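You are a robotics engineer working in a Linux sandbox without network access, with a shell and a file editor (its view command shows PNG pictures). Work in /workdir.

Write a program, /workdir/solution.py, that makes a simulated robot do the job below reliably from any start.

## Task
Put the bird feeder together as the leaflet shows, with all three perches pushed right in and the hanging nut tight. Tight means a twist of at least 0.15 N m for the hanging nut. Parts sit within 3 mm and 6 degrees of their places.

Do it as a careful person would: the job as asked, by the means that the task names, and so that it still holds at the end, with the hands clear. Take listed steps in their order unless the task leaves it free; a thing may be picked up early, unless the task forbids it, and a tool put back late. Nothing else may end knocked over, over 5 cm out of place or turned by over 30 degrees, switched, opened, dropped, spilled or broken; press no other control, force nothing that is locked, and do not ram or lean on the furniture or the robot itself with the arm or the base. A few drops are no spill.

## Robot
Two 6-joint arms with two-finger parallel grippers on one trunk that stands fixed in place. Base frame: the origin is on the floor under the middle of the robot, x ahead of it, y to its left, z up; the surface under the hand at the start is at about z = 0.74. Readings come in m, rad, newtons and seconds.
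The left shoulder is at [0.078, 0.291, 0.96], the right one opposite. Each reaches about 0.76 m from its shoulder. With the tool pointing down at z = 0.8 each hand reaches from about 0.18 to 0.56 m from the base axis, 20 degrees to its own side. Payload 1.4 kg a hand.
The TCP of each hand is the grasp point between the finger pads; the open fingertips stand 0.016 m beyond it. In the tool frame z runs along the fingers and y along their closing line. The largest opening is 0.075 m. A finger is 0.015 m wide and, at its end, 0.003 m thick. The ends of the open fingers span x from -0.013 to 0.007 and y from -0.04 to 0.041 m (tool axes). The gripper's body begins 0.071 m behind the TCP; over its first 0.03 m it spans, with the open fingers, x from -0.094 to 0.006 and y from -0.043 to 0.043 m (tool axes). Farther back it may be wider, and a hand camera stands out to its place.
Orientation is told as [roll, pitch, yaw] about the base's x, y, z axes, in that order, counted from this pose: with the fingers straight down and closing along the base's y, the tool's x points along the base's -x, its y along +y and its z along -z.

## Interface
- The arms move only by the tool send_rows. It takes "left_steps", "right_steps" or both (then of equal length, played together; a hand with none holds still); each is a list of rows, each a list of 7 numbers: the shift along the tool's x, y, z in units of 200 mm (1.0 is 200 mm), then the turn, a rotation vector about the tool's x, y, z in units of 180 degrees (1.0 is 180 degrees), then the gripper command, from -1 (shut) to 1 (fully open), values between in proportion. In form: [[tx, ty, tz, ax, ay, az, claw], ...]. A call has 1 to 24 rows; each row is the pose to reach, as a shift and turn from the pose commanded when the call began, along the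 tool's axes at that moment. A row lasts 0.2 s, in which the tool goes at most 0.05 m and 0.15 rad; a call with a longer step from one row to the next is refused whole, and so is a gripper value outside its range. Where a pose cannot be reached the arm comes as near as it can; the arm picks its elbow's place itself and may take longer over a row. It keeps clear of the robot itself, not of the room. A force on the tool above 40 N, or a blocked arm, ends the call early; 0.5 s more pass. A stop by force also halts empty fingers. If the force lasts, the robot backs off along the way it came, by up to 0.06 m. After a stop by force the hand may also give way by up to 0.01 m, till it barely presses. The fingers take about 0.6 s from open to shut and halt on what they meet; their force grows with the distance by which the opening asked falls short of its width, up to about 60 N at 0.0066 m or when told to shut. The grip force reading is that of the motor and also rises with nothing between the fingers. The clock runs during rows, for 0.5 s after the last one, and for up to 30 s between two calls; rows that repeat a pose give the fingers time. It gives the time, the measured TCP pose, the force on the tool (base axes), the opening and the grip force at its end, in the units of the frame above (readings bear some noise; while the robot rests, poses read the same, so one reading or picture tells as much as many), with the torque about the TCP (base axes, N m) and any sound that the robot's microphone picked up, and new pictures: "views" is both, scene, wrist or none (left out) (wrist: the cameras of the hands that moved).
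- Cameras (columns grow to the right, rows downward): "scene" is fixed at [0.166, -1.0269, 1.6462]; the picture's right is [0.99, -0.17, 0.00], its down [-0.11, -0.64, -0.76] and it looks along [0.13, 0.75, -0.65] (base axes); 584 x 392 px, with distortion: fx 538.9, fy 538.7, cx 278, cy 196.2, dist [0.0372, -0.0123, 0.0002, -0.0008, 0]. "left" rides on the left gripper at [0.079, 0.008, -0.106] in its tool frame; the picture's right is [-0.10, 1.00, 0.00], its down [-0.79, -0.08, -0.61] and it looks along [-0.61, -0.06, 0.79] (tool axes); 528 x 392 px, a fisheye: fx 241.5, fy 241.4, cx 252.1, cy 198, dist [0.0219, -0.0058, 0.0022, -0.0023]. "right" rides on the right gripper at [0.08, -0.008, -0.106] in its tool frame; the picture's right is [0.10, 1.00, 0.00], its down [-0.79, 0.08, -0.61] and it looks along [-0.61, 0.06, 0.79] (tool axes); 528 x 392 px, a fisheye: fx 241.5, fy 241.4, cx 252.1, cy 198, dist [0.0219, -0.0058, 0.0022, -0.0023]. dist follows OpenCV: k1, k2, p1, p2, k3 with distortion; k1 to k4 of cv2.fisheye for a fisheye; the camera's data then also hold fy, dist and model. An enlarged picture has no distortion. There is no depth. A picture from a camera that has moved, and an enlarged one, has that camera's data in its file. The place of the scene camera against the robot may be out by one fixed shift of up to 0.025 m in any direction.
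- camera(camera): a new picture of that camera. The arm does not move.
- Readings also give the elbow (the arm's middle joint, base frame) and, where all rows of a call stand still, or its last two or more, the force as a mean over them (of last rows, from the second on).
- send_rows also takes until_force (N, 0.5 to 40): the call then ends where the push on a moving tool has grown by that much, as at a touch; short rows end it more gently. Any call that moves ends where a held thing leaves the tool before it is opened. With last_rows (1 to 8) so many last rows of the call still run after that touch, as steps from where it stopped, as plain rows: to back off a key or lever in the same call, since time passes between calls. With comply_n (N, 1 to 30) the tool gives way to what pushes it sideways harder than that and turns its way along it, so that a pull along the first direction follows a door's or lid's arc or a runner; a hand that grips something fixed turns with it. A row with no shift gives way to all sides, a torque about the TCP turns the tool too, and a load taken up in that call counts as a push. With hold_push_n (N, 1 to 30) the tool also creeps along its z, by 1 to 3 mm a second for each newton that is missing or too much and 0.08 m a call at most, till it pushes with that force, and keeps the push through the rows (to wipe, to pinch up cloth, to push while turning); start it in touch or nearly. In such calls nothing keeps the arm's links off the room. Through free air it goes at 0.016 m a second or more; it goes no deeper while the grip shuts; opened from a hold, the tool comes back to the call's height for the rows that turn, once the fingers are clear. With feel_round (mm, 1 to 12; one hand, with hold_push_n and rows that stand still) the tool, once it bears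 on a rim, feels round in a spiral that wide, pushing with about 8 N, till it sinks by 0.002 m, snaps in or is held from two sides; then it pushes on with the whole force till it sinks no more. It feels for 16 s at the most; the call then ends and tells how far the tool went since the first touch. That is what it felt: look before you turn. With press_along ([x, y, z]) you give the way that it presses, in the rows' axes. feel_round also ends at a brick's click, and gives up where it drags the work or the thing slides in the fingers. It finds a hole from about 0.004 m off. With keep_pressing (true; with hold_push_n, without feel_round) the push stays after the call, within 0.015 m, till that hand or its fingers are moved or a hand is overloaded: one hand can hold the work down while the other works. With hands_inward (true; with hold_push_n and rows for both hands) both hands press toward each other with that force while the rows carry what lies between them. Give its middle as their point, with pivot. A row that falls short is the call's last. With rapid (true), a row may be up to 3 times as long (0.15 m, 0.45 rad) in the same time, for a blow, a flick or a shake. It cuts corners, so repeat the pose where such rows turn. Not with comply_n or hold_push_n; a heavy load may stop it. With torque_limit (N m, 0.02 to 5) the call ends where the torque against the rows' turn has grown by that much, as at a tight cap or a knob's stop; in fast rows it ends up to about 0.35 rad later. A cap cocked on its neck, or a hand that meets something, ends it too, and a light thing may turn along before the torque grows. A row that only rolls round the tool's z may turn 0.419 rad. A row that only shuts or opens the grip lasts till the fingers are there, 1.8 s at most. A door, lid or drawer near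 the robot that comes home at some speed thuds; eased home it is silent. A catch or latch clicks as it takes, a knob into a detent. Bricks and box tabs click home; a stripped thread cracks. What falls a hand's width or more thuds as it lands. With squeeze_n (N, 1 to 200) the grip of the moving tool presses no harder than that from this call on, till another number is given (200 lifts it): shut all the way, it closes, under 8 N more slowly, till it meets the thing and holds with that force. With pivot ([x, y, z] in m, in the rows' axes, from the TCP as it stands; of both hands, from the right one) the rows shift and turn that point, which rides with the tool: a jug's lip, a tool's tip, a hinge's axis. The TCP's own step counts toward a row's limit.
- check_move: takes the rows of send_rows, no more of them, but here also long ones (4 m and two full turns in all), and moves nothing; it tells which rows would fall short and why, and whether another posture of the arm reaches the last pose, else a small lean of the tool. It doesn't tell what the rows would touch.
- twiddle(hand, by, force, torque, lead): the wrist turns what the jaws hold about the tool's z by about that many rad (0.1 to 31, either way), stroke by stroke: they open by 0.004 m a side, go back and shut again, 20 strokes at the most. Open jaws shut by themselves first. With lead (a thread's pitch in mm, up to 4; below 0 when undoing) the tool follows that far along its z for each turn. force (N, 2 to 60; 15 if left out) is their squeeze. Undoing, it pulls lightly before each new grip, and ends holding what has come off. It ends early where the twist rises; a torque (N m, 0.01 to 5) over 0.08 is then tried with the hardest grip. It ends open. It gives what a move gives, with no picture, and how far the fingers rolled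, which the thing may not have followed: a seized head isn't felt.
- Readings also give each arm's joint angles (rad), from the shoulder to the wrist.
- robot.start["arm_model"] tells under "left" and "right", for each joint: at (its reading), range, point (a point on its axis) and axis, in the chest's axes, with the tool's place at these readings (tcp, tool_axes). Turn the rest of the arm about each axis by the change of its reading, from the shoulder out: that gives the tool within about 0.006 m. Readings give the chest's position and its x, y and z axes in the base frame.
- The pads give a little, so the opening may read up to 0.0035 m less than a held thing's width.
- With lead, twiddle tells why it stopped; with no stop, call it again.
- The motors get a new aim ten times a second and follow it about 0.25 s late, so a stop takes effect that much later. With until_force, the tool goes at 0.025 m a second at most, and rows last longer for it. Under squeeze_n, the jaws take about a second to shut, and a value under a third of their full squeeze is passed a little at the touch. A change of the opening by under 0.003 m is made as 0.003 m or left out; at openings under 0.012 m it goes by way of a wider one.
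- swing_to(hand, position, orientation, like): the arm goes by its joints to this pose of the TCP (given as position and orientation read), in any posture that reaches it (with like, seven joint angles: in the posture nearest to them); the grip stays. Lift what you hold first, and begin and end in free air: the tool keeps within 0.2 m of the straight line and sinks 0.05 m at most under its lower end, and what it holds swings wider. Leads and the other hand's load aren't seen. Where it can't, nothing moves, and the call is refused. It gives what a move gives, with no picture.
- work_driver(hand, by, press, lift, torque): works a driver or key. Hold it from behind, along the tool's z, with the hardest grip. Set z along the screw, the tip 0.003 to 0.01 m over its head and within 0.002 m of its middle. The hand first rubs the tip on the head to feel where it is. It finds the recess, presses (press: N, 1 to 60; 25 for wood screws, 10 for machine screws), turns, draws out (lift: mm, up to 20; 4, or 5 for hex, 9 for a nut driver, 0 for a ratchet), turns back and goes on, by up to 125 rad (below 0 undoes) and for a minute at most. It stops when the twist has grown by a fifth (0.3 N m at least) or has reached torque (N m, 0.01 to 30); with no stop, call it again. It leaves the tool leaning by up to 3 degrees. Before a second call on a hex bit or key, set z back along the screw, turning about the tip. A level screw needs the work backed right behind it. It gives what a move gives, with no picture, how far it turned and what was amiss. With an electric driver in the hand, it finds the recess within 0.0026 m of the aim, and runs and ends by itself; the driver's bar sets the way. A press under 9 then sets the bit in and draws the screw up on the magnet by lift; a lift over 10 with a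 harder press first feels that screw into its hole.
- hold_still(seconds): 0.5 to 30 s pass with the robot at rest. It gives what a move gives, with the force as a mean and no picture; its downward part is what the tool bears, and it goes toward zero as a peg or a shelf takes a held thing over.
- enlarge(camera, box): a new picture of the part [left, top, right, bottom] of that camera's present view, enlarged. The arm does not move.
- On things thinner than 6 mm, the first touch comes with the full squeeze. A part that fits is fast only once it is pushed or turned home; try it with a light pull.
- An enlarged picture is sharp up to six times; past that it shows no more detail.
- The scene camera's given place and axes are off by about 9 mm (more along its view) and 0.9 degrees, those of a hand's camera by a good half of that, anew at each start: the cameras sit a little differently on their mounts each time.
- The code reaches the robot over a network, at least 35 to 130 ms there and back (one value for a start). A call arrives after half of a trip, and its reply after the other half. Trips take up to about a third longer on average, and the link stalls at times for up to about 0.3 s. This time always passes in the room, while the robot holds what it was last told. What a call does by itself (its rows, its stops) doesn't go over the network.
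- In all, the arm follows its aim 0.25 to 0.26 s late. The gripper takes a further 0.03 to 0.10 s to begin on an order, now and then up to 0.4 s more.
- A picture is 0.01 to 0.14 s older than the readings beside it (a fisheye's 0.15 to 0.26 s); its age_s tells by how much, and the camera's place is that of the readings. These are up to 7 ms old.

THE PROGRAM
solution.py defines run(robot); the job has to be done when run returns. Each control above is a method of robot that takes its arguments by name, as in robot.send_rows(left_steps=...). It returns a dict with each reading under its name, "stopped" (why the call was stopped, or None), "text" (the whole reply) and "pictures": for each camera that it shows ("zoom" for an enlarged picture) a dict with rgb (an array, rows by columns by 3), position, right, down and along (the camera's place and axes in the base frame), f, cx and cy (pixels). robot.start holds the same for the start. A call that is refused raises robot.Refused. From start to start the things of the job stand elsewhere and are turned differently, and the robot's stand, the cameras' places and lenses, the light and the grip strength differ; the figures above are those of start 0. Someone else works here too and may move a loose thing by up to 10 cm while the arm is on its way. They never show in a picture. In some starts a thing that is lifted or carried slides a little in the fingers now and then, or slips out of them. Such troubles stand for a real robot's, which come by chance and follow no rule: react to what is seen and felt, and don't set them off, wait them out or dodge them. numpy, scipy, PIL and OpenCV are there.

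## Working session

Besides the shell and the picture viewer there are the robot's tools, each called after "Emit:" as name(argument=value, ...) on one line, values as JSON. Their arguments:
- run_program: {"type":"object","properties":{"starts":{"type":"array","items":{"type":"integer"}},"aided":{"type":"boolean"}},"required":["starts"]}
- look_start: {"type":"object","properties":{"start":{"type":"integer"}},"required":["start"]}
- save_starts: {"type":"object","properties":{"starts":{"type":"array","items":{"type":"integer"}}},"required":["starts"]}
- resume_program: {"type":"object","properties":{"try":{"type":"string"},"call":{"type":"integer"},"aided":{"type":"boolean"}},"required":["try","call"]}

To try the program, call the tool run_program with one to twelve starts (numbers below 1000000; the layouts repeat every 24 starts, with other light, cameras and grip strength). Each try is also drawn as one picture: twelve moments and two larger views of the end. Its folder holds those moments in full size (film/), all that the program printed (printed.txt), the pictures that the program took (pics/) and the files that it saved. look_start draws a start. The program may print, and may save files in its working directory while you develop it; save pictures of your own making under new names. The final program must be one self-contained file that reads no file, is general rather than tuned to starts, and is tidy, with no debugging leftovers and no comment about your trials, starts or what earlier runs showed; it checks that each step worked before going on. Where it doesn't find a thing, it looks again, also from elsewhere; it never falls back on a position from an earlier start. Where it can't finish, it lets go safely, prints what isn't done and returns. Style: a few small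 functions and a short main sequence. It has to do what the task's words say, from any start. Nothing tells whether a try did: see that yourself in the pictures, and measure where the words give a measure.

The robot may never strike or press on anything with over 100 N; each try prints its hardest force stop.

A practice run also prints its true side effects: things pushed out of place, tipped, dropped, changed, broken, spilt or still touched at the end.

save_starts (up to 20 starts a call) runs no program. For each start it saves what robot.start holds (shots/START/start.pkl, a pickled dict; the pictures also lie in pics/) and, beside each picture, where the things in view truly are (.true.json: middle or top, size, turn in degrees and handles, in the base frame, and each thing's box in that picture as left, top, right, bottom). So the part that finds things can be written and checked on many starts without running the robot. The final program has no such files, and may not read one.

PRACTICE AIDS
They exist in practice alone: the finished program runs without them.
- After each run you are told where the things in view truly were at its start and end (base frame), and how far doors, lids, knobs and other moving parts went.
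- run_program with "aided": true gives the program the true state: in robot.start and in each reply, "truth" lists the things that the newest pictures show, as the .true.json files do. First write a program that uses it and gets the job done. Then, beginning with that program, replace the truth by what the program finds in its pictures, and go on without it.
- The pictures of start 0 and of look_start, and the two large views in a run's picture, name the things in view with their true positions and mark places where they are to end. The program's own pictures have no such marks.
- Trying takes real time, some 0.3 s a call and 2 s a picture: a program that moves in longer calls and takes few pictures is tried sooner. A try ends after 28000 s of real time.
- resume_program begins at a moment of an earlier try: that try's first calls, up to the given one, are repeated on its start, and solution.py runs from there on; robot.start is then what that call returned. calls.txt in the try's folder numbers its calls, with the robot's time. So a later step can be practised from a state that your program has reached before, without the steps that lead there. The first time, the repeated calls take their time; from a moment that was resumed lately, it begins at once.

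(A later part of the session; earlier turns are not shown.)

View /workdir/pics/m.png

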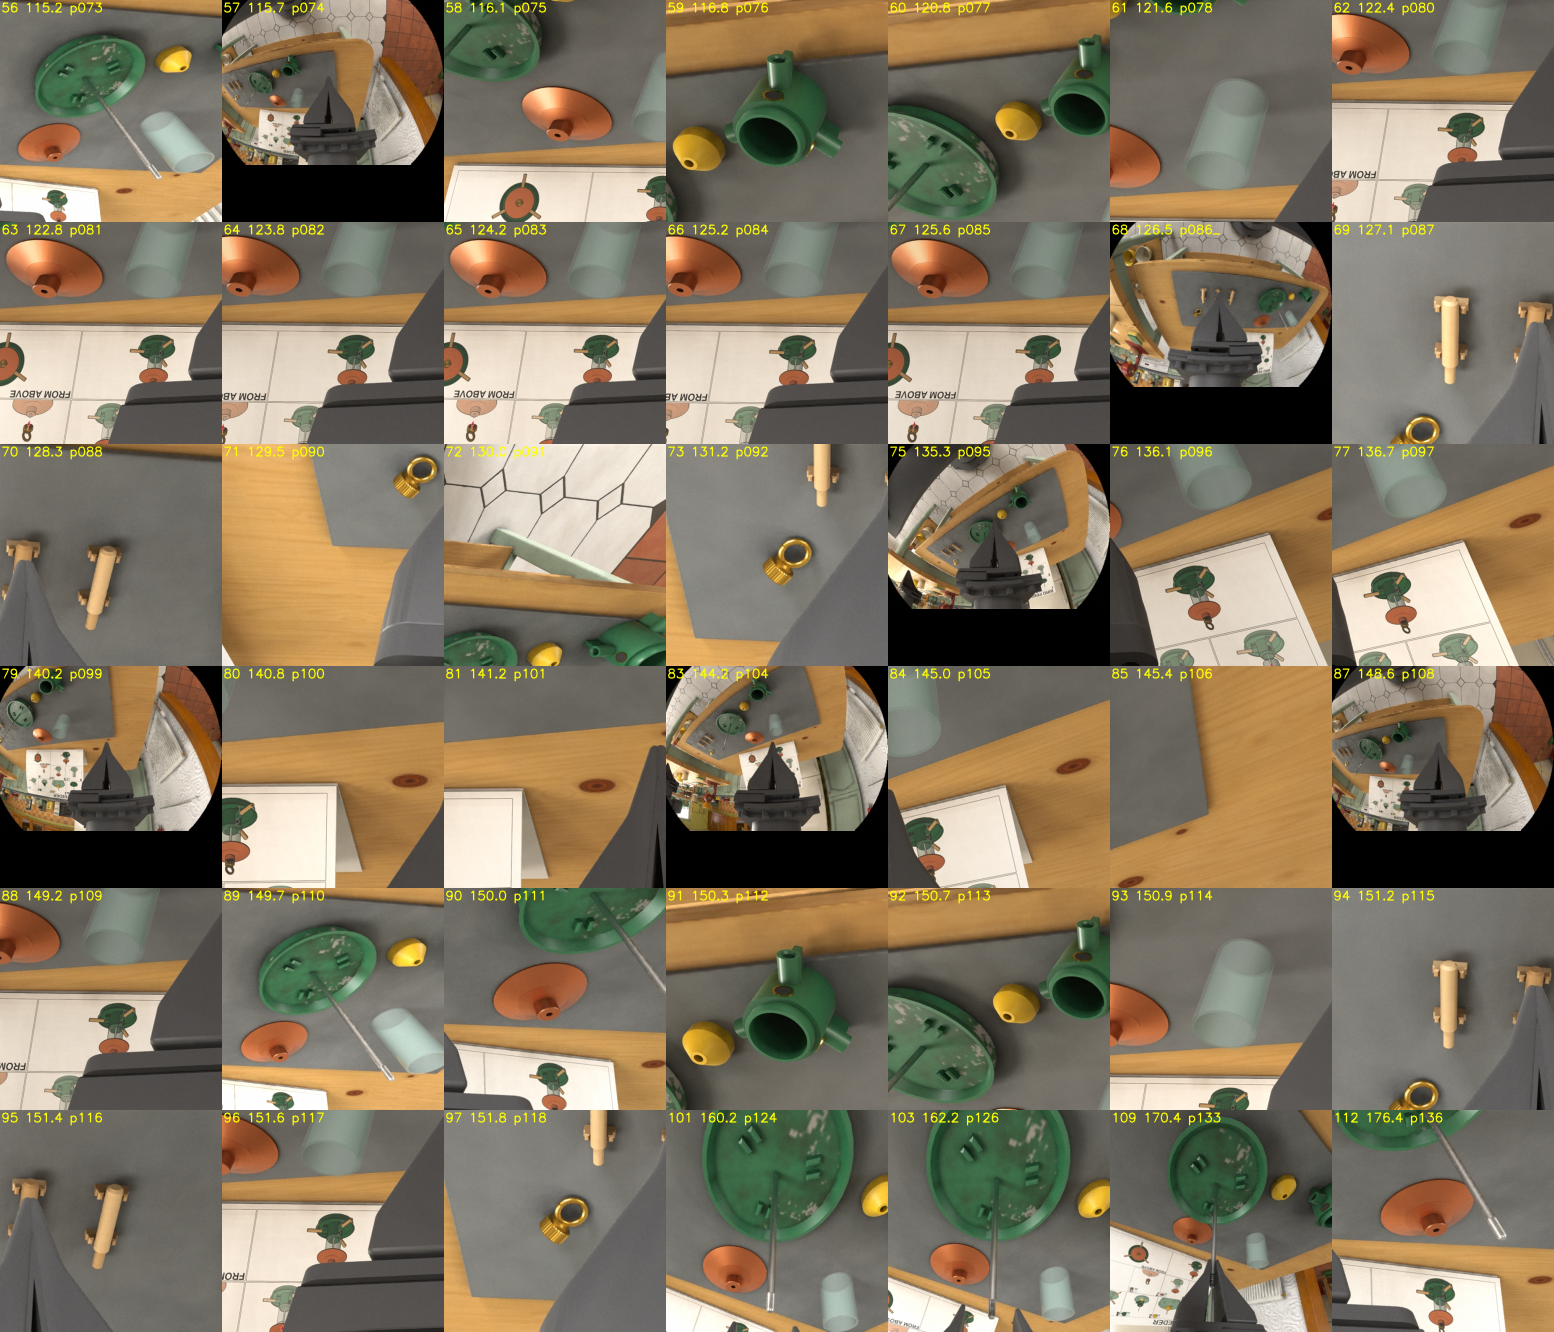

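```bash
cd /workdir; ls; wc -l src/*.py solution.py; cmp solution.py keep/v3.py && echo same_as_v3; diff -r src keep/src_v3 && echo src_same
```

```text
__pycache__
build.py
dev
keep
last.sh
mont.py
ov.py
pics
pv.py
runs
shots
solution.py
src
start0
sum.sh
   292 src/a_geometry.py
   244 src/b_belief.py
   240 src/c_vision.py
   334 src/d_arm.py
   367 src/e_look.py
   342 src/f_handle.py
   317 src/g_perch.py
    72 src/h_job.py
  2208 solution.py
  4416 total
same_as_v3
src_same
```

```bash
cd /workdir; cat src/e_look.py
```

```text
# ---------------------------------------------------------------- finding the parts

def least_agreement(arm, part):
    """The share of its edges that a picture has to bear out. The collar's round body alone agrees at any turn,
    and a perch in the hand fits falsely where it shows against the wooden table."""
    strict = part.kind is COLLAR and not part.parent and not part.strayed or part.kind is PERCH and part.parent is arm
    return 0.72 if strict else 0.55


def margin(arm, part):
    """How far from its believed place a part may show to this camera."""
    jacobian = part.seen_from(arm.camera)[:3]
    return 0.006 + 2.5 * np.sqrt(np.linalg.eigvalsh(jacobian @ arm.belief.cov @ jacobian.T).max())


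def photograph(arm, part=None):
    """A picture from the hand's camera, enlarged on where the part may be; None if that is out of view."""
    if part is None:
        data = arm.bench.robot.camera(camera=arm.side)["pictures"][arm.side]
    else:
        points = apply(inv(arm.camera.pose) @ part.pose, part.kind.skin)
        usable = arm.lens.shows(points) & (unit(points)[:, 2] > 0.55)
        if usable.mean() < 0.4:
            return None
        pixels = arm.lens.pixels(points[usable])
        border = (margin(arm, part) / norm(points[usable]) * arm.lens.focal[0])[:, None]
        low, high = (pixels - border).min(0), (pixels + border).max(0)
        half = np.clip((high - low).max() / 2, 44, 150)
        middle = np.clip((low + high) / 2, half, arm.lens.size - half - 1)
        corners = np.r_[middle - half, middle + half].astype(int).tolist()
        data = arm.bench.robot.enlarge(camera=arm.side, box=corners)["pictures"]["zoom"]
    picture = Picture(data)
    arm.read(picture.read_pose @ inv(arm.mount))
    return picture


def blockers(arm, part=None):
    """The solids that may hide the part from this camera, with their poses in the camera's frame."""
    found = [solid for hand in arm.bench.arms if part is not hand.tips for solid in hand.solids()]
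    found.append(([Hull(box(*arm.bench.PLATFORM.T / MM))], SAME))
    eye, whole = arm.camera.pose[:3, 3], part.parent if part in (arm.bench.rod, arm.bench.lugs) else part
    for other in arm.bench.parts:
        if other.known and other is not whole and not other.kind.clear:
            if part is None or norm(np.cross(other.middle - eye, unit(part.middle - eye))) < (
                    other.kind.radius + 1.5 * part.kind.radius):
                found.append((other.kind.solids, other.pose))
    return [(solids, inv(arm.camera.pose) @ pose) for solids, pose in found]


def turnings(pose, kind):
    """Stacks of the poses that come from turning this one about the vertical."""
    middle, period = apply(pose, kind.middle), kind.period if abs(pose[2, 2]) > 0.98 else 2 * pi
    turns = frame(middle, np.outer(np.arange(-18, 18) * period / 36, Z)) @ frame(-middle) @ pose
    return np.split(turns, 2) if period else [turns[:1]]


def measure(arm, part, picture, turning=()):
    """Finds the part in the picture near where it is believed, or in any turn of some poses, and updates the belief.
    Tells whether it is there, or gives None if too little of it can show."""
    camera, kind, hiding = arm.camera.pose, part.kind, blockers(arm, part)
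    crop = Crop(picture, kind, inv(camera) @ part.pose, margin(arm, part))

    def expected():
        rows, sight = both(camera).T @ part.seen_from(arm.camera), apply(inv(camera), part.middle)
        to_origin = lever((inv(camera) @ part.pose)[:3, 3] - sight)
        noise = to_origin @ np.diag(np.repeat([0.12 * MM, 0.15 * MM / kind.radius], 3) ** 2) @ to_origin.T
        noise[:3, :3] += np.outer(sight, sight) * 0.004 ** 2
        return rows, rows @ arm.belief.cov @ rows.T + noise

    def trial(start):
        part.local = start
        prior, (jacobian, doubt) = inv(camera) @ part.pose, expected()
        _, pose, left_open = scan(crop, kind, prior[None], doubt, hiding)
        pose, information, agreement = fit(crop, kind, sift(crop, kind, pose, left_open, hiding), prior, doubt, hiding)
        return agreement, start, jacobian, doubt, twist_between(prior, pose), information

    before = part.local
    starts = [before @ inv(part.pose) @ stack[scan(crop, kind, inv(camera) @ stack, expected()[1], hiding)[0]]
              for pose in turning for stack in turnings(pose, kind)]
    agreement, start, jacobian, doubt, twist, information = best(map(trial, starts or [before]))
    surprise, moved = twist @ solve(doubt, twist), both(camera) @ twist * [1, 1, 0, 0, 0, 0]
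    if agreement > least_agreement(arm, part) and 12 < surprise < 25 and not part.parent:
        part.loosen(np.outer(moved, moved))        # the part was moved; the arm is not to blame
        agreement, start, jacobian, doubt, twist, information = trial(start)
    seen = bool(agreement > least_agreement(arm, part) and twist @ solve(doubt, twist) < 25)
    part.local = start if seen else before
    if seen:
        arm.belief.update(jacobian, doubt, twist, information)
    return seen if information.any() else None


def look(arm, part):
    """Measures a part in a new picture. If it isn't as believed, allows that the arm is a little off,
    and the part too, unless it is seated, or faint and better seen by the hand that holds it."""
    picture = photograph(arm, part)
    seen = picture and measure(arm, part, picture)
    if seen is False and part in arm.bench.parts:
        before = arm.belief.cov.copy()
        doubt = spread(4, 4, 4, 6, 6, 6) if part.parent else spread(12, 12, 0, 0, 0, 8 * bool(part.kind.period))
        part.loosen(doubt * (not part.seated and not (part.kind.clear and part.parent is arm.other)))
        arm.allow_play()
        turning = [] if part.parent or part.kind is DISH else [part.pose]
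        seen = measure(arm, part, photograph(arm, part) or picture, turning)
        if not seen:
            arm.belief.cov = before
    return seen


def likely_places(arm, part, picture):
    """The two places at which the picture best shows a part's colour: on the arm's half of the board, or,
    for a part that has strayed, also beside the board, in the dish, and below where it was last."""
    bench, kind = arm.bench, part.kind
    height = 0.015 if kind is DISH else apply(kind.rest, kind.middle)[2]
    hiding = [(solids, pose) for solids, pose in blockers(arm) if not part.strayed or solids is not DISH.solids]
    colour, outside = from_above(picture, arm.camera.pose, height, hiding, bench.board), bench.outside(GRID)
    spots = colour_spots(colour, bench.board, kind, part.strayed | (outside > -0.015))
    ignored = [other for other in bench.parts if other.rides_on(part) or not other.known] + bench.cradles
    if part.strayed:
        spots *= np.clip(0.8 - 5 * outside, 0, 1)
        spots += 0.3 * np.exp(-(norm(GRID - part.middle[:2]) / 0.04) ** 2)
        ignored.append(bench.dish)
    else:
        spots[(outside > 0.05) | (GRID[..., 1] * arm.outward < -0.01 - kind.radius)] = 0
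    spots[bench.distance(np.dstack([GRID, np.full(spots.shape, BOARD + 0.015)]), ignored, False) < 0.006] = 0
    for _ in range(2):
        if spots.max() > 0.12:
            yield (place := GRID.reshape(-1, 2)[spots.argmax()])
            spots[norm(GRID - place) < max(0.03, 0.7 * kind.radius)] = 0


def try_place(arm, part, place):
    """Tells whether a part shows near this place: at rest on the board, astride its edge, or anyhow if it strayed."""
    bench, kind = arm.bench, part.kind
    part.rest(*place, spot_of(part.pose, kind)[2], 4 + 0.12 * kind.radius / MM)
    poses = [part.pose]
    if part.strayed:
        ground = bench.ground(place) + FLOOR * (norm(place - bench.dish.middle[:2]) < 0.06)
        poses = [frame((*place, ground)) @ kind.lying(tilt) for tilt in kind.falls]
        part.place(None, poses[0], spread(10, 10, 5, 7, 7, 10))
    if kind.rest is SAME and abs(bench.outside(place)) < 0.02 + 0.3 * kind.radius:
        poses.append(frame((*place, TABLE)) @ kind.lying(0.75 * (BOARD - TABLE) / kind.bulk[0][1]))
        part.loosen(spread(3, 3, 1.5, 3, 3, 0))
    aim_along(arm, part)
    close = photograph(arm, part)
    seen = bool(close and measure(arm, part, close, poses))
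    part.strayed |= seen and len(poses) > 1 and bench.outside(part.middle) > -0.012
    return seen


def has_twin(bench, part):
    """Whether a like part is believed at the same place, so that one thing has been taken for both."""
    return any(norm(other.middle - part.middle) < (0.011 if part.strayed or other.strayed else 0.02)
               for other in bench.parts if other.known and other.kind is part.kind and other is not part)


def examine(bench, part):
    """Makes out from close by how a part that has strayed lies; tells whether a look from another side bears it out."""
    arm, sides = nearest(bench, part), []
    park(arm.other)
    for _ in range(3):
        watch_over(arm, part.middle, sides)
        if sides and look(arm, part):
            return True
        if not try_place(arm, part, part.middle[:2]):
            break
        sides.append(unit(arm.camera.pose[:3, 3] - part.middle))
    return False


def search(arm, wanted):
    """Looks from where the hand is for those of these parts whose place isn't known."""
    picture = photograph(arm)
    for part in [part for part in wanted if not part.known]:
        last_seen, start = (part.parent, part.local), arm.joints
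        for place in list(likely_places(arm, part, picture)):
            seen = try_place(arm, part, place) and (not part.strayed or examine(arm.bench, part))
            part.known = seen and not has_twin(arm.bench, part)
            if part.known:
                break
            part.parent, part.local = last_seen
        if norm(arm.joints - start) > 0.01:
            picture = photograph(arm)


def aim_along(arm, part):
    """Notes that a part's place was read off this camera's picture, so that it shares the camera's errors."""
    change = np.eye(len(arm.belief.cov))
    carried = (lever(part.pose[:3, 3] - arm.camera.pose[:3, 3]) @ arm.camera.jacobian())[:3]
    sight = part.pose[:3, 3] - arm.camera.pose[:3, 3]
    change[part.errors][:2] += (carried - np.outer(sight / sight[2], carried[2]))[:2]
    arm.belief.cov = change @ arm.belief.cov @ change.T


def hand_poses(at, yaws, tilts, rolls=0.0):
    """Poses of the tool at a point; with a positive tilt the camera rises over that point."""
    return chain(frame(at), spin(Z, yaws), FINGERS_DOWN, spin(Y, tilts), spin(X, rolls))


def lookouts(arm):
    """Poses of the tool from which its camera overlooks the board; the arm parks at the first."""
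    return [hand_poses((x, arm.outward * y, z), arm.outward * yaw, tilt)[0] for x, y, z, yaw, tilt in (
        (0.3, 0.33, 1.0, 0, -0.05), (0.38, 0.22, 1.04, -0.4, -0.35), (0.45, 0.33, 1.0, 0, -0.3),
        (0.3, 0.12, 1.0, -0.5, -0.05))]


def park(*arms):
    """Takes arms to their side, as far as the way is free; twice, as one may first be in the other's way."""
    for arm in arms * len(arms):
        home = lookouts(arm)[0]
        if abs(arm.joints - arm.joints_for(home)).max() > 0.15:
            arm.try_travel(home)


def watch(arm, point, prefer, distances=(0.19, 0.25, 0.32)):
    """Brings the camera to see a point past the fingers, from the free place that gets the best mark for its joint
    angles, the way to the camera and its distance. Tells whether there was such a place."""
    if any(part.kind is ROOF for part in arm.held):
        sights = unit(array([(-0.04, 0, 1)]))
    else:
        sights = unit(array([(-0.25, 0, 1), (-0.7, 0.65, 0.75), (-0.7, -0.65, 0.75)]))[:3 if arm.gap < 0.02 else 1]
    aimed = frame(-arm.mount[:3, 3] - np.multiply.outer(distances, sights))
    poses = chain(hand_poses(point, angles(18), np.arange(-1.3, 0.61, 0.19), np.arange(-0.9, 1, 0.3)), aimed)
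    joints, eyes = arm.joints_for(poses), (poses @ arm.mount)[:, :3, 3] - point
    leeway = arm.leeway(joints)
    marks = np.where(leeway > 0.1, prefer(np.nan_to_num(joints), unit(eyes), norm(eyes)) + np.minimum(leeway, 0.3), -99)
    ranked = np.argsort(-marks)[:min((marks > -99).sum(), 1500)]
    sight_lines = point + eyes[ranked, None] * np.linspace(0.2, 0.9, 8)[:, None]
    room = arm.bench.distance(sight_lines, arm.held + arm.other.held, arm.bench.calibrated)
    open_view = (np.minimum(room, arm.other.distance(sight_lines)) / norm(sight_lines - point)).min(1, initial=0.25)
    marks = marks[ranked] + 5 * open_view
    ranked = ranked[np.argsort(-marks)[:(open_view > 0).sum()]]
    for batch in np.array_split(ranked, 10):
        free = batch[arm.clearance(joints[batch]) > 0.022] if len(batch) else []
        if len(free) and arm.try_travel(poses[free[0]]):
            return True
    return False


def watch_across(arm, point, axis, steep):
    """Brings the camera to see a point from close by, across this axis, and about this steeply from above."""
    return watch(arm, point, lambda joints, ways, distances: -abs(ways @ axis) - 0.5 * abs(ways[:, 2] - steep)
                 - 4 * distances - 0.05 * norm(joints - arm.joints))


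def watch_near(arm, point, pose):
    """Brings the camera to see a point from a posture close to that for this pose, so that their errors are alike."""
    near = arm.joints_for(pose)
    return watch(arm, point, lambda joints, ways, distances: -norm(joints - near) - 2 * distances)


def watch_over(arm, point, sides=()):
    """Brings the camera to see a point from half above, and not from these sides."""
    def prefer(joints, ways, distances):
        alike = (ways @ np.reshape(sides, (-1, 3)).T).max(1, initial=0.75)
        return -3 * abs(ways[:, 2] - 0.75) - 3 * abs(distances - 0.25) - 0.3 * norm(joints - arm.joints) - 6 * alike

    return watch(arm, point, prefer)


def nearest(bench, part):
    return min(bench.arms, key=lambda arm: norm(arm.linkage.points[0] - part.middle))


def sweep(bench, wanted):
    """Searches for these parts over where they were lost, from where the hands are, and from the lookouts;
    tells whether all were found."""
    for part in wanted:
        if part.strayed and not part.known and watch_over(arm := nearest(bench, part), part.middle):
            search(arm, [part])
    views = [(arm, None) for arm in bench.arms] + [(arm, pose) for arm in bench.arms for pose in lookouts(arm)[::-1]]
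    for arm, pose in views:
        if all(part.known for part in wanted):
            break
        if pose is not None:
            park(arm.other)
            arm.try_travel(pose)
        search(arm, wanted)
    return all(part.known for part in wanted)


def take_stock(bench, parts):
    """Looks whether those of these parts that are loose are still where they were, and finds those that aren't."""
    for part in parts:
        if part.known and part.parent is None:
            arm = min(bench.arms, key=lambda arm: norm(arm.pose[:3, 3] - part.middle))
            riders = [rider for rider in (bench.roof, bench.collar) if rider.parent is part]
            others = [(arm.other, part)] + [(arm, rider) for rider in riders]
            if look(arm, part) is False and not any(look(*pair) for pair in others) or has_twin(bench, part):
                part.lose()
    if not sweep(bench, parts):
        missing = [part for part in parts if not part.known]
        for part in missing:
            part.lose()
        raise Trouble("cannot find the " + missing[0].kind.name)


def calibrate(arm):
    """Looks at the dish from postures far apart, which shows the errors of the arm's joints and camera.
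    Gives for each look the arm, its joint angles, and the dish's pose in the camera's frame."""
    dish, visited, sightings = arm.bench.dish, [arm.joints], []

    def novelty(joints, ways, distances):
        return cdist(joints, visited).min(1) - 0.25 * norm(joints - arm.joints) - 3 * distances - 9 * (ways[:, 2] < 0.6)

    for _ in range(6):
        if watch(arm, dish.pose[:3, 3] + 0.02 * Z, novelty, (0.3, 0.34, 0.38)):
            visited.append(arm.joints)
            if seen := look(arm, dish):
                sightings.append((arm, arm.joints, inv(arm.camera.pose) @ dish.pose))
            elif seen is False:
                take_stock(arm.bench, [dish])
    return sightings


def has_moved(dish, arm, joints, sighting):
    """Whether the dish no longer shows as it did from this posture."""
    park(arm.other)
    arm.travel(arm.pose_at(joints))
    dish.loosen(spread(10, 10, 0, 0, 0, 0))
    seen = look(arm, dish)
    return not seen or norm((arm.pose_at(joints) @ arm.camera.local @ sighting - dish.pose)[:2, 3]) > 6 * MM


def outline_board(bench, greys):
    """Puts the board where these maps from above are grey, with other colours round it."""
    size = (BOARD_SIZE / 0.0025).astype(int)
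    kernel = np.pad(np.ones(size), 12, constant_values=-2)
    score = cv2.filter2D(np.sign(np.sum(greys, 0)).astype(np.float32), -1, kernel, borderType=cv2.BORDER_CONSTANT)
    bench.board = GRID.reshape(-1, 2)[score.argmax()] + np.outer((-0.5, 0.5), BOARD_SIZE)


def survey(bench):
    """Learns the errors of both arms, by a dish that has to stand still meanwhile, and finds the board."""
    for arm in bench.arms:
        for pose in lookouts(arm)[:2] * (arm.claw == 1):
            arm.travel(pose)
            if look(arm, arm.tips):
                break
        arm.grip(0)
    take_stock(bench, [bench.dish])
    bench.dish.loosen(spread(10, 10, 0, 0, 0, 0))
    greys, sightings = [], []
    for arm in bench.arms:
        park(arm.other)
        sightings += calibrate(arm)
        for pose in lookouts(arm)[1::-1]:
            arm.travel(pose)
            colour = from_above(photograph(arm), arm.camera.pose, 0, blockers(arm), bench.board)
            greys.append(np.where(norm(colour) < 0.25, 1.5, -1.0 * (colour[..., 0] < 9)))
    if not sightings or has_moved(bench.dish, *sightings[0]):
        for arm in bench.arms:
            arm.forget()
        raise Trouble("the dish was moved during the survey")
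    outline_board(bench, greys)
    park(*bench.arms)


def find_parts(bench):
    """Finds all parts, and notes the cradles in which the perches lie."""
    take_stock(bench, bench.parts)
    bench.calibrated = True
    bench.perches.sort(key=lambda perch: norm(perch.middle - bench.dish.middle))
    for perch, cradles in zip(bench.perches, bench.cradles):
        cradles.place(perch, SAME, spread(0.1, 0.1, 0.1, 0.1, 0.1, 0.1))
        cradles.attach(None)
```

```bash
cd /workdir; cat src/f_handle.py
```

```text
# ---------------------------------------------------------------- handling

ROUND = spin(Z, angles(18))
FEEDER_WEIGHT = 10                                 # in newtons; the loose parts weigh next to nothing
OVER = ROD_TOP + 7 * MM                            # the height over the board at which a part clears the rod


class Grip:
    """Ways to hold a part: poses of the tool in its frame, turns that leave it the same, width, squeeze,
    how much wider the fingers open, poses that are second best, and poses for a part that has fallen over."""

    def __init__(self, poses, turns, width, squeeze, slack=22, makeshift=(), righting=()):
        self.poses, self.worth = array([*poses, *makeshift]), np.repeat([1, 0.4], [len(poses), len(makeshift)])
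        self.righting = array([*poses, *righting])
        self.turns, self.width, self.squeeze = turns, width * MM, squeeze
        self.gap = min((width + slack) * MM, OPEN)

    def holds(self, arm):
        return arm.claw == -1 and abs(arm.gap - self.width + 0.001) < 0.004


def tip_grips(heights, tilts, yaws=0.0, across=SAME):
    """Poses of the tool that hold with the ends of the fingers at these heights of a part's axis."""
    return chain(shift(Z, array(heights) * MM), across, hand_poses(0 * Z, yaws, array(tilts) * DEG), shift(Z, -0.01))


def side_grips(heights, tilts):
    """Tip grips in which the hand leans toward the part's x, with its camera on top or below."""
    return np.vstack([tip_grips(heights, tilts), tip_grips(heights, -array(tilts), pi)])


GRIPS = {
    DISH: Grip(tip_grips((160, 177), (-30, -15, 0), angles(18)), SAME[None], 6, 60,
               makeshift=tip_grips(181.5, (-10, 0), angles(18))),
    CONE: Grip(np.vstack([tip_grips(9.5, (12, 16, 20)), tip_grips(11, (-10, -25))]), ROUND, 38, 35,
               righting=[*side_grips((6, 10), (30, 40, 50, 65, 75, 85, 95, 110, 135)), *tip_grips(12, (25, 40, 50))]),
    COLLAR: Grip(tip_grips(46, (-30, 12, 16, 20), angles(18)[:6]), THIRDS, 56, 55,
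                 righting=side_grips((30, 46), (45, 60, 75, 90, 135))),
    PERCH: Grip(tip_grips(49.5, (-25, -15, -5, 5, 12), pi, inv(LYING)), spin(Z, angles(36)), 12, 60, 8,
                np.vstack([tip_grips(49.5, (-10, 0), 0, inv(LYING)),
                           tip_grips(49.5, (-10, 0, 12, 24), pi, inv(LYING))]) @ shift(Z, -0.004)),
    TUBE: Grip(tip_grips((55, 70), (-55, -40, -25, -10)), ROUND, 54.6, 20, righting=side_grips(55, (45, 60, 75))),
    ROOF: Grip(tip_grips(26, (-45, -30, -15, 0, 12)), ROUND, 25.2, 45),
    NUT: Grip(tip_grips(6, (-130, -110, -95, -80, -70, 70, 90, 110, 130)), ROUND, 26, 45, 18,
              righting=side_grips(6, (25, 40))),
}


def rate_ways(arm, part, way, holds, grip=None):
    """The marks for bringing a part along a way, for each turn and hold."""
    grip = grip or GRIPS[part.kind]
    return arm.rate(way @ (grip.turns[:, None] @ holds)[:, :, None], [grip.gap, grip.width], part)


def approach(tools, length):
    """These poses of the tool, drawn back as steeply as the pads allow."""
    across = tools[..., :3, 1]
    return frame(unit(Z - across * across[..., 2:]) * length) @ tools


def to_lift(bench, part, least=0.045):
    """How far a part has to be lifted, to be off the rod if it is on it."""
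    on_rod = part is not bench.dish and norm((part.middle - bench.dish.middle)[:2]) < 0.02
    return max(least, (BOARD + OVER + 0.004 - part.pose[2, 3]) * on_rod)


def rate_grasps(arm, part, holds):
    """The marks for taking a part where it is, for each turn and hold."""
    grip = GRIPS[part.kind]
    tools = part.pose @ grip.turns[:, None] @ holds
    lifts = np.linspace(to_lift(arm.bench, part), 0, int(to_lift(arm.bench, part) / 0.06) + 2)
    return arm.rate(np.stack([approach(tools, lift) for lift in lifts], 2), [grip.gap, grip.width], part)


def from_over(pose):
    return shift(Z, array([0.045, 0])) @ pose


def plan_carry(bench, part, way, detour=0.0):
    """The mark, arm and hold for picking a part up and bringing it along a way. A hold that can only be taken
    after the part has been moved counts with the share `detour`."""
    plans, holds = [], GRIPS[part.kind].poses
    ends = [rate_ways(arm, part, way, holds).max(0) * GRIPS[part.kind].worth for arm in bench.arms]
    for arm, marks in zip(bench.arms, array(ends)):
        if marks.any():
            marks[marks > 0] *= rate_grasps(arm, part, holds[marks > 0]).max(0)
        plans.append((marks.max(), arm, holds[marks.argmax()]))
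    if detour * np.max(ends) > best(plans)[0]:
        lifted = max(rate_grasps(arm, part, holds).max() for arm in bench.arms)
        plans.append((detour * np.max(ends) * lifted ** 0.3, None, None))
    return best(plans)


def open_for(arm, part, joints):
    """Opens the fingers round a part, a little wider than they need if there is room in this posture."""
    gaps = np.minimum(GRIPS[part.kind].gap + array([0, 0.005, 0.01]), OPEN)
    arm.grip(max(gaps, key=lambda gap: gap + min(3 * (arm.clearance(joints[None], [gap], part)[0] - 0.002), 0)))


def look_roof_too(arm, part):
    """Looks at a part, and at the roof if that is on it and so hides much of it; tells whether either shows."""
    return any([look(arm, thing) for thing in [part] + [arm.bench.roof] * (arm.bench.roof.parent is part)])


def grasp(arm, part, hold):
    """Shuts the hand on a part."""
    grip, marks = GRIPS[part.kind], rate_grasps(arm, part, hold[None])
    if not marks.any():
        raise Cramped("the %s arm cannot reach the %s" % (arm.side, part.kind.name))
    hold, planned = grip.turns[marks.argmax()] @ hold, part.pose
    open_for(arm, part, arm.joints_for(part.pose @ hold))
    arm.travel(approach(part.pose @ hold, 0.045))
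    for length in (0.02, 0):
        if not look_roof_too(arm, part) or abs(twist_between(planned, part.pose)[5]) > 20 * DEG:
            raise Trouble("the %s is not as it was" % part.kind.name)
        arm.settle(approach(part.pose @ hold, length), 1.3 * MM + 0.1 * length)
    arm.grip(0, grip.squeeze)
    if not grip.holds(arm):
        raise Trouble("missed the " + part.kind.name)
    part.picked_at, arm.gripped = None if part.strayed else part.pose, arm.gap
    part.place(arm, inv(hold), spread(0.1, 0.4, 0.1, 1, 0.1, 1))
    allow_slide(part, 2)


def allow_slide(part, size):
    """Allows that a held part has slid by some millimetres, and as many degrees, between the pads."""
    part.loosen(spread(*size * array([1, 0.1, 1, 0.3, 1.3, 0.3])), shift(Z, 0.01))
    part.loosen(spread(0, 0, 0, 0, 0, 1.3 * size * bool(part.kind.period)), part.local)


def pick(arm, part, hold, lift=0.045):
    grasp(arm, part, hold)
    arm.bear(FEEDER_WEIGHT * (part.kind is DISH))
    arm.settle(shift(Z, to_lift(arm.bench, part, lift)) @ arm.pose, 3 * MM)
    if not look_roof_too(arm, part):
        raise Trouble("lost the " + part.kind.name)


class Track:
    """A straight way of a held part along the z of a frame fixed on another part; stations are heights on it."""

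    def __init__(self, arm, part, base, frames, stations):
        self.arm, self.part, self.base, grip = arm, part, base, GRIPS[part.kind]
        ways = base.pose @ chain(frames, grip.turns)[:, None] @ shift(Z, array(stations))
        marks = arm.rate(ways @ inv(part.local), [grip.gap, grip.width], part, 4 * MM)
        if marks.max() == 0:
            raise Cramped("the %s arm cannot bring the %s there" % (arm.side, part.kind.name))
        self.frame = chain(frames, grip.turns)[marks.argmax()]
        self.up = (base.pose @ self.frame)[2, :3] * [1, 1, 0]
        self.aside = shift(self.up, 0.8 * MM)      # a level part dips as it starts to move

    def tool(self, height, sway=SAME):
        return self.base.pose @ self.frame @ shift(Z, height) @ self.aside @ sway @ inv(self.part.local)

    @property
    def height(self):
        return (inv(self.base.pose @ self.frame) @ self.part.pose)[2, 3]

    @property
    def astray(self):
        return norm((inv(self.base.pose @ self.frame) @ self.part.pose)[:2, 3])

    def settle(self, height, within):
        self.arm.settle(self.tool(height), within, self.part.local[:3, 3], self.part.pose[:3, 2])

    def sink(self, stop):
        """Goes down in short steps as long as the part follows; tells whether it got there."""
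        for k, height in enumerate(np.r_[np.arange(self.height - 0.006, stop, -0.006), stop - 0.002, stop - 0.003]):
            self.arm.glide(self.tool(height), 0.25, -min(k, 1) * self.part.pose[:3, 2])
            if self.height < stop + 0.001 or self.height > height + 0.0045:
                break
        return self.height < stop + 0.002

    def wiggle(self, stop):
        """Presses lightly while it leads the part round in a spiral, and turns a keyed one to and fro;
        tells whether the part then goes down."""
        t = np.linspace(0, 1, 100)
        spiral = 2.5 * MM * np.sin(pi * t ** 1.5) * np.exp(8j * pi * t)
        turns = np.sin(6 * pi * t) * 3.5 * DEG * (self.part.kind is COLLAR)
        poses = self.tool(self.height, frame(np.c_[spiral.real, spiral.imag, 0 * t], np.outer(turns, Z)))
        self.arm.follow(self.arm.joints_for(poses), 0.25, -3.5 * self.part.pose[:3, 2], rows=28)
        return self.sink(stop)

    def probe(self, start, stop):
        """Tries again from this height, a little aside or turned; tells whether the part went down anywhere."""
        first, ring = self.aside, np.arctan2(self.up[1], self.up[0]) + array([0, 1, -1, 2, -2, 3]) * pi / 3
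        asides = frame(2.7 * MM * np.c_[np.cos(ring), np.sin(ring), 0 * ring])
        for aside in spin(Z, array([2.5, -2.5, 5, -5]) * DEG) if self.part.kind is COLLAR else asides:
            self.arm.glide(self.tool(start), 0.25, 0 * Z)
            self.aside = first @ aside
            self.settle(start, MM)
            if self.sink(stop):
                return True
        self.aside = first
        return False


def let_go(arm, part, parent):
    arm.bear(0)
    part.attach(parent)
    open_for(arm, part, arm.joints)
    arm.withdraw()


def look_over(arm, parts):
    """Looks at parts that stand together, from half above; tells whether the first was seen."""
    watch_over(arm, parts[0].middle * [1, 1, 0] + Z * (BOARD + 0.04))
    return [look(arm, part) for part in parts][0]


def find_lugs(arm):
    """Looks closely at the lugs, which alone show how the dish is turned."""
    dish, lugs = arm.bench.dish, arm.bench.lugs
    if look_over(arm, [dish]) and (picture := photograph(arm, lugs)):
        dish.loosen(spread(0, 0, 0, 0, 0, 3))
        measure(arm, lugs, picture, [lugs.pose])
        dish.local, lugs.local = lugs.pose, SAME


def set_down(arm, part, goals):
    """Sets a held part down at the easiest of these poses."""
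    grip = GRIPS[part.kind]
    goals = chain(goals, grip.turns)
    marks = arm.rate(from_over(goals[:, None]) @ inv(part.local), [grip.gap, grip.width], part, 4 * MM)
    goal = goals[marks.argmax()]
    arm.travel(shift(Z, 0.02) @ goal @ inv(part.local))
    allow_slide(part, 2)
    look_roof_too(arm, part)
    arm.settle(shift(Z, 0.009) @ goal @ inv(part.local), 2 * MM)
    arm.glide(shift(Z, -0.002) @ goal @ inv(part.local), 0.15)
    let_go(arm, part, None)
    part.rest_again(5)
    part.strayed = False
    if not look_over(arm, [other for other in (arm.bench.collar,) if other.parent is part] + [part]):
        part.lose()
        take_stock(arm.bench, [part])


def any_spots(bench):
    return bench.dice.uniform([bench.board[0, 0], -0.35, -pi], [bench.board[1, 0], 0.35, pi], (900, 3))


def spots_near(bench, spot):
    return bench.dice.normal(spot, [0.02, 0.02, 0.25], (25, 3))


def free_places(bench, part, spots, tilt=None):
    """The poses for those spots (x, y, yaw) at which a part, with all that rides on it, would stand free on the board:
    at rest, or at this tilt."""
    rest = part.kind.lying(np.arccos(part.kind.rest[2, 2]) if tilt is None else tilt)
    load = [other for other in bench.parts if other.known and other.rides_on(part)]
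    skin = apply(rest @ inv(part.pose), np.vstack([apply(other.pose, other.kind.skin) for other in load]))
    skin = np.vstack([skin * [share, share, 1] for share in (0.3, 0.65, 1)])
    on_board = (abs(spots[:, :2] - bench.board.mean(0)) < BOARD_SIZE / 2 - 0.6 * part.kind.bulk[0][1] - 0.015).all(1)
    poses = frame(spots[on_board] * [1, 1, 0] + Z * BOARD, spots[on_board] * Z)
    standing = apply(poses, skin[skin[:, 2] < 0.09])
    room = np.minimum(bench.distance(standing, load, room=False), bench.distance(standing + 0.03 * Z, load))
    return poses[room.min(1, initial=1) > 0.012] @ rest


def arrange(bench, part, mark):
    """Moves a part to the place on the board that gets the best mark, unless its mark is good already."""
    here, spots, top, chosen = part.local, any_spots(bench), 1.5 * mark(), None
    for _ in range(3 * int(top < 1.5 * bench.good)):
        for goal in free_places(bench, part, spots)[:120]:
            part.local = goal
            worth = mark()
            part.local = here
            if worth > top:
                ease, arm, hold = plan_carry(bench, part, from_over(goal))
                if worth * ease ** 0.3 > top:
                    top, chosen = worth * ease ** 0.3, (arm, hold, goal)
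        spots = spots_near(bench, spot_of(chosen[2], part.kind)) if chosen else any_spots(bench)
    if chosen:
        arm, hold, goal = chosen
        pick(arm, part, hold, 0.02)
        set_down(arm, part, goal)
        park(arm)


def make_room(bench, part, holds):
    """Moves away what keeps both hands from taking a part by one of these holds."""
    def mark():
        return max(rate_grasps(arm, part, holds).max() for arm in bench.arms)

    for other in sorted(bench.parts, key=lambda other: norm((other.middle - part.middle)[:2])):
        if other is part or other.parent or mark() > 0:
            continue
        here, other.local = other.local, shift(Z, -1) @ other.local
        helps = mark() > 0
        other.local = here
        if helps:
            arrange(bench, other, mark)


def is_amiss(bench, part):
    """Whether a part has fallen over, or into the dish."""
    tilt = np.arccos(np.clip(part.pose[2, 2], -1, 1)) - np.arccos(part.kind.rest[2, 2])
    in_dish = norm((part.middle - bench.dish.middle)[:2]) < 0.08
    return part.strayed and not part.parent and (abs(tilt) > 10 * DEG or in_dish)


def pick_up_fallen(bench, part):
    """Sets a part that is amiss back on the board: at rest, or leaning so little that it rights itself,
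    or else at least in a better place to do so."""
    kind, holds, plans = part.kind, GRIPS[part.kind].righting, []
    make_room(bench, part, holds)
    takes = [rate_grasps(arm, part, holds).max(0) for arm in bench.arms]
    leans = [lean * DEG for lean in (20, 35, 50) if kind.rest is SAME and lean < 25 + 30 * (kind in (CONE, ROOF))]
    for rank, tilt in enumerate([None, *leans, *(fall for fall in kind.falls if kind.rest is SAME and abs(fall) > 1)]):
        for goal in free_places(bench, part, any_spots(bench), tilt)[:40]:
            for arm, take in zip(bench.arms, takes):
                if take.any():
                    marks = rate_ways(arm, part, from_over(goal), holds[take > 0]).max(0) * take[take > 0]
                    worth = marks.max() * 0.4 ** rank / (1 + 3 * norm(goal[:2, 3] - part.middle[:2]))
                    plans.append((worth, arm, holds[take > 0][marks.argmax()], goal))
    if not any(plan[0] for plan in plans):
        raise Cramped("cannot pick up the fallen " + kind.name)
    _, arm, hold, goal = best(plans)
    pick(arm, part, hold)
    set_down(arm, part, goal)
    park(arm)


def prepare(bench, part, plan, outlook=lambda: 1):
    """Moves the feeder, and then the part, if that makes for a better plan; gives the plan.
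    With its roof on, the feeder can only be held by the very tip of its rod, and is moved only if it has to be."""
    def feeder_mark():
        return (ahead := outlook()) and ahead * plan(0.15)[0]

    roofed = bench.roof.rides_on(bench.dish)
    if not roofed:
        make_room(bench, part, GRIPS[part.kind].poses)
    if not roofed or feeder_mark() == 0:
        arrange(bench, bench.dish, feeder_mark)
    arrange(bench, part, lambda: plan(0)[0])
    mark, *how = plan(0)
    if mark == 0 or outlook() == 0:
        raise Cramped("there is no room or reach for the " + part.kind.name)
    return how
```

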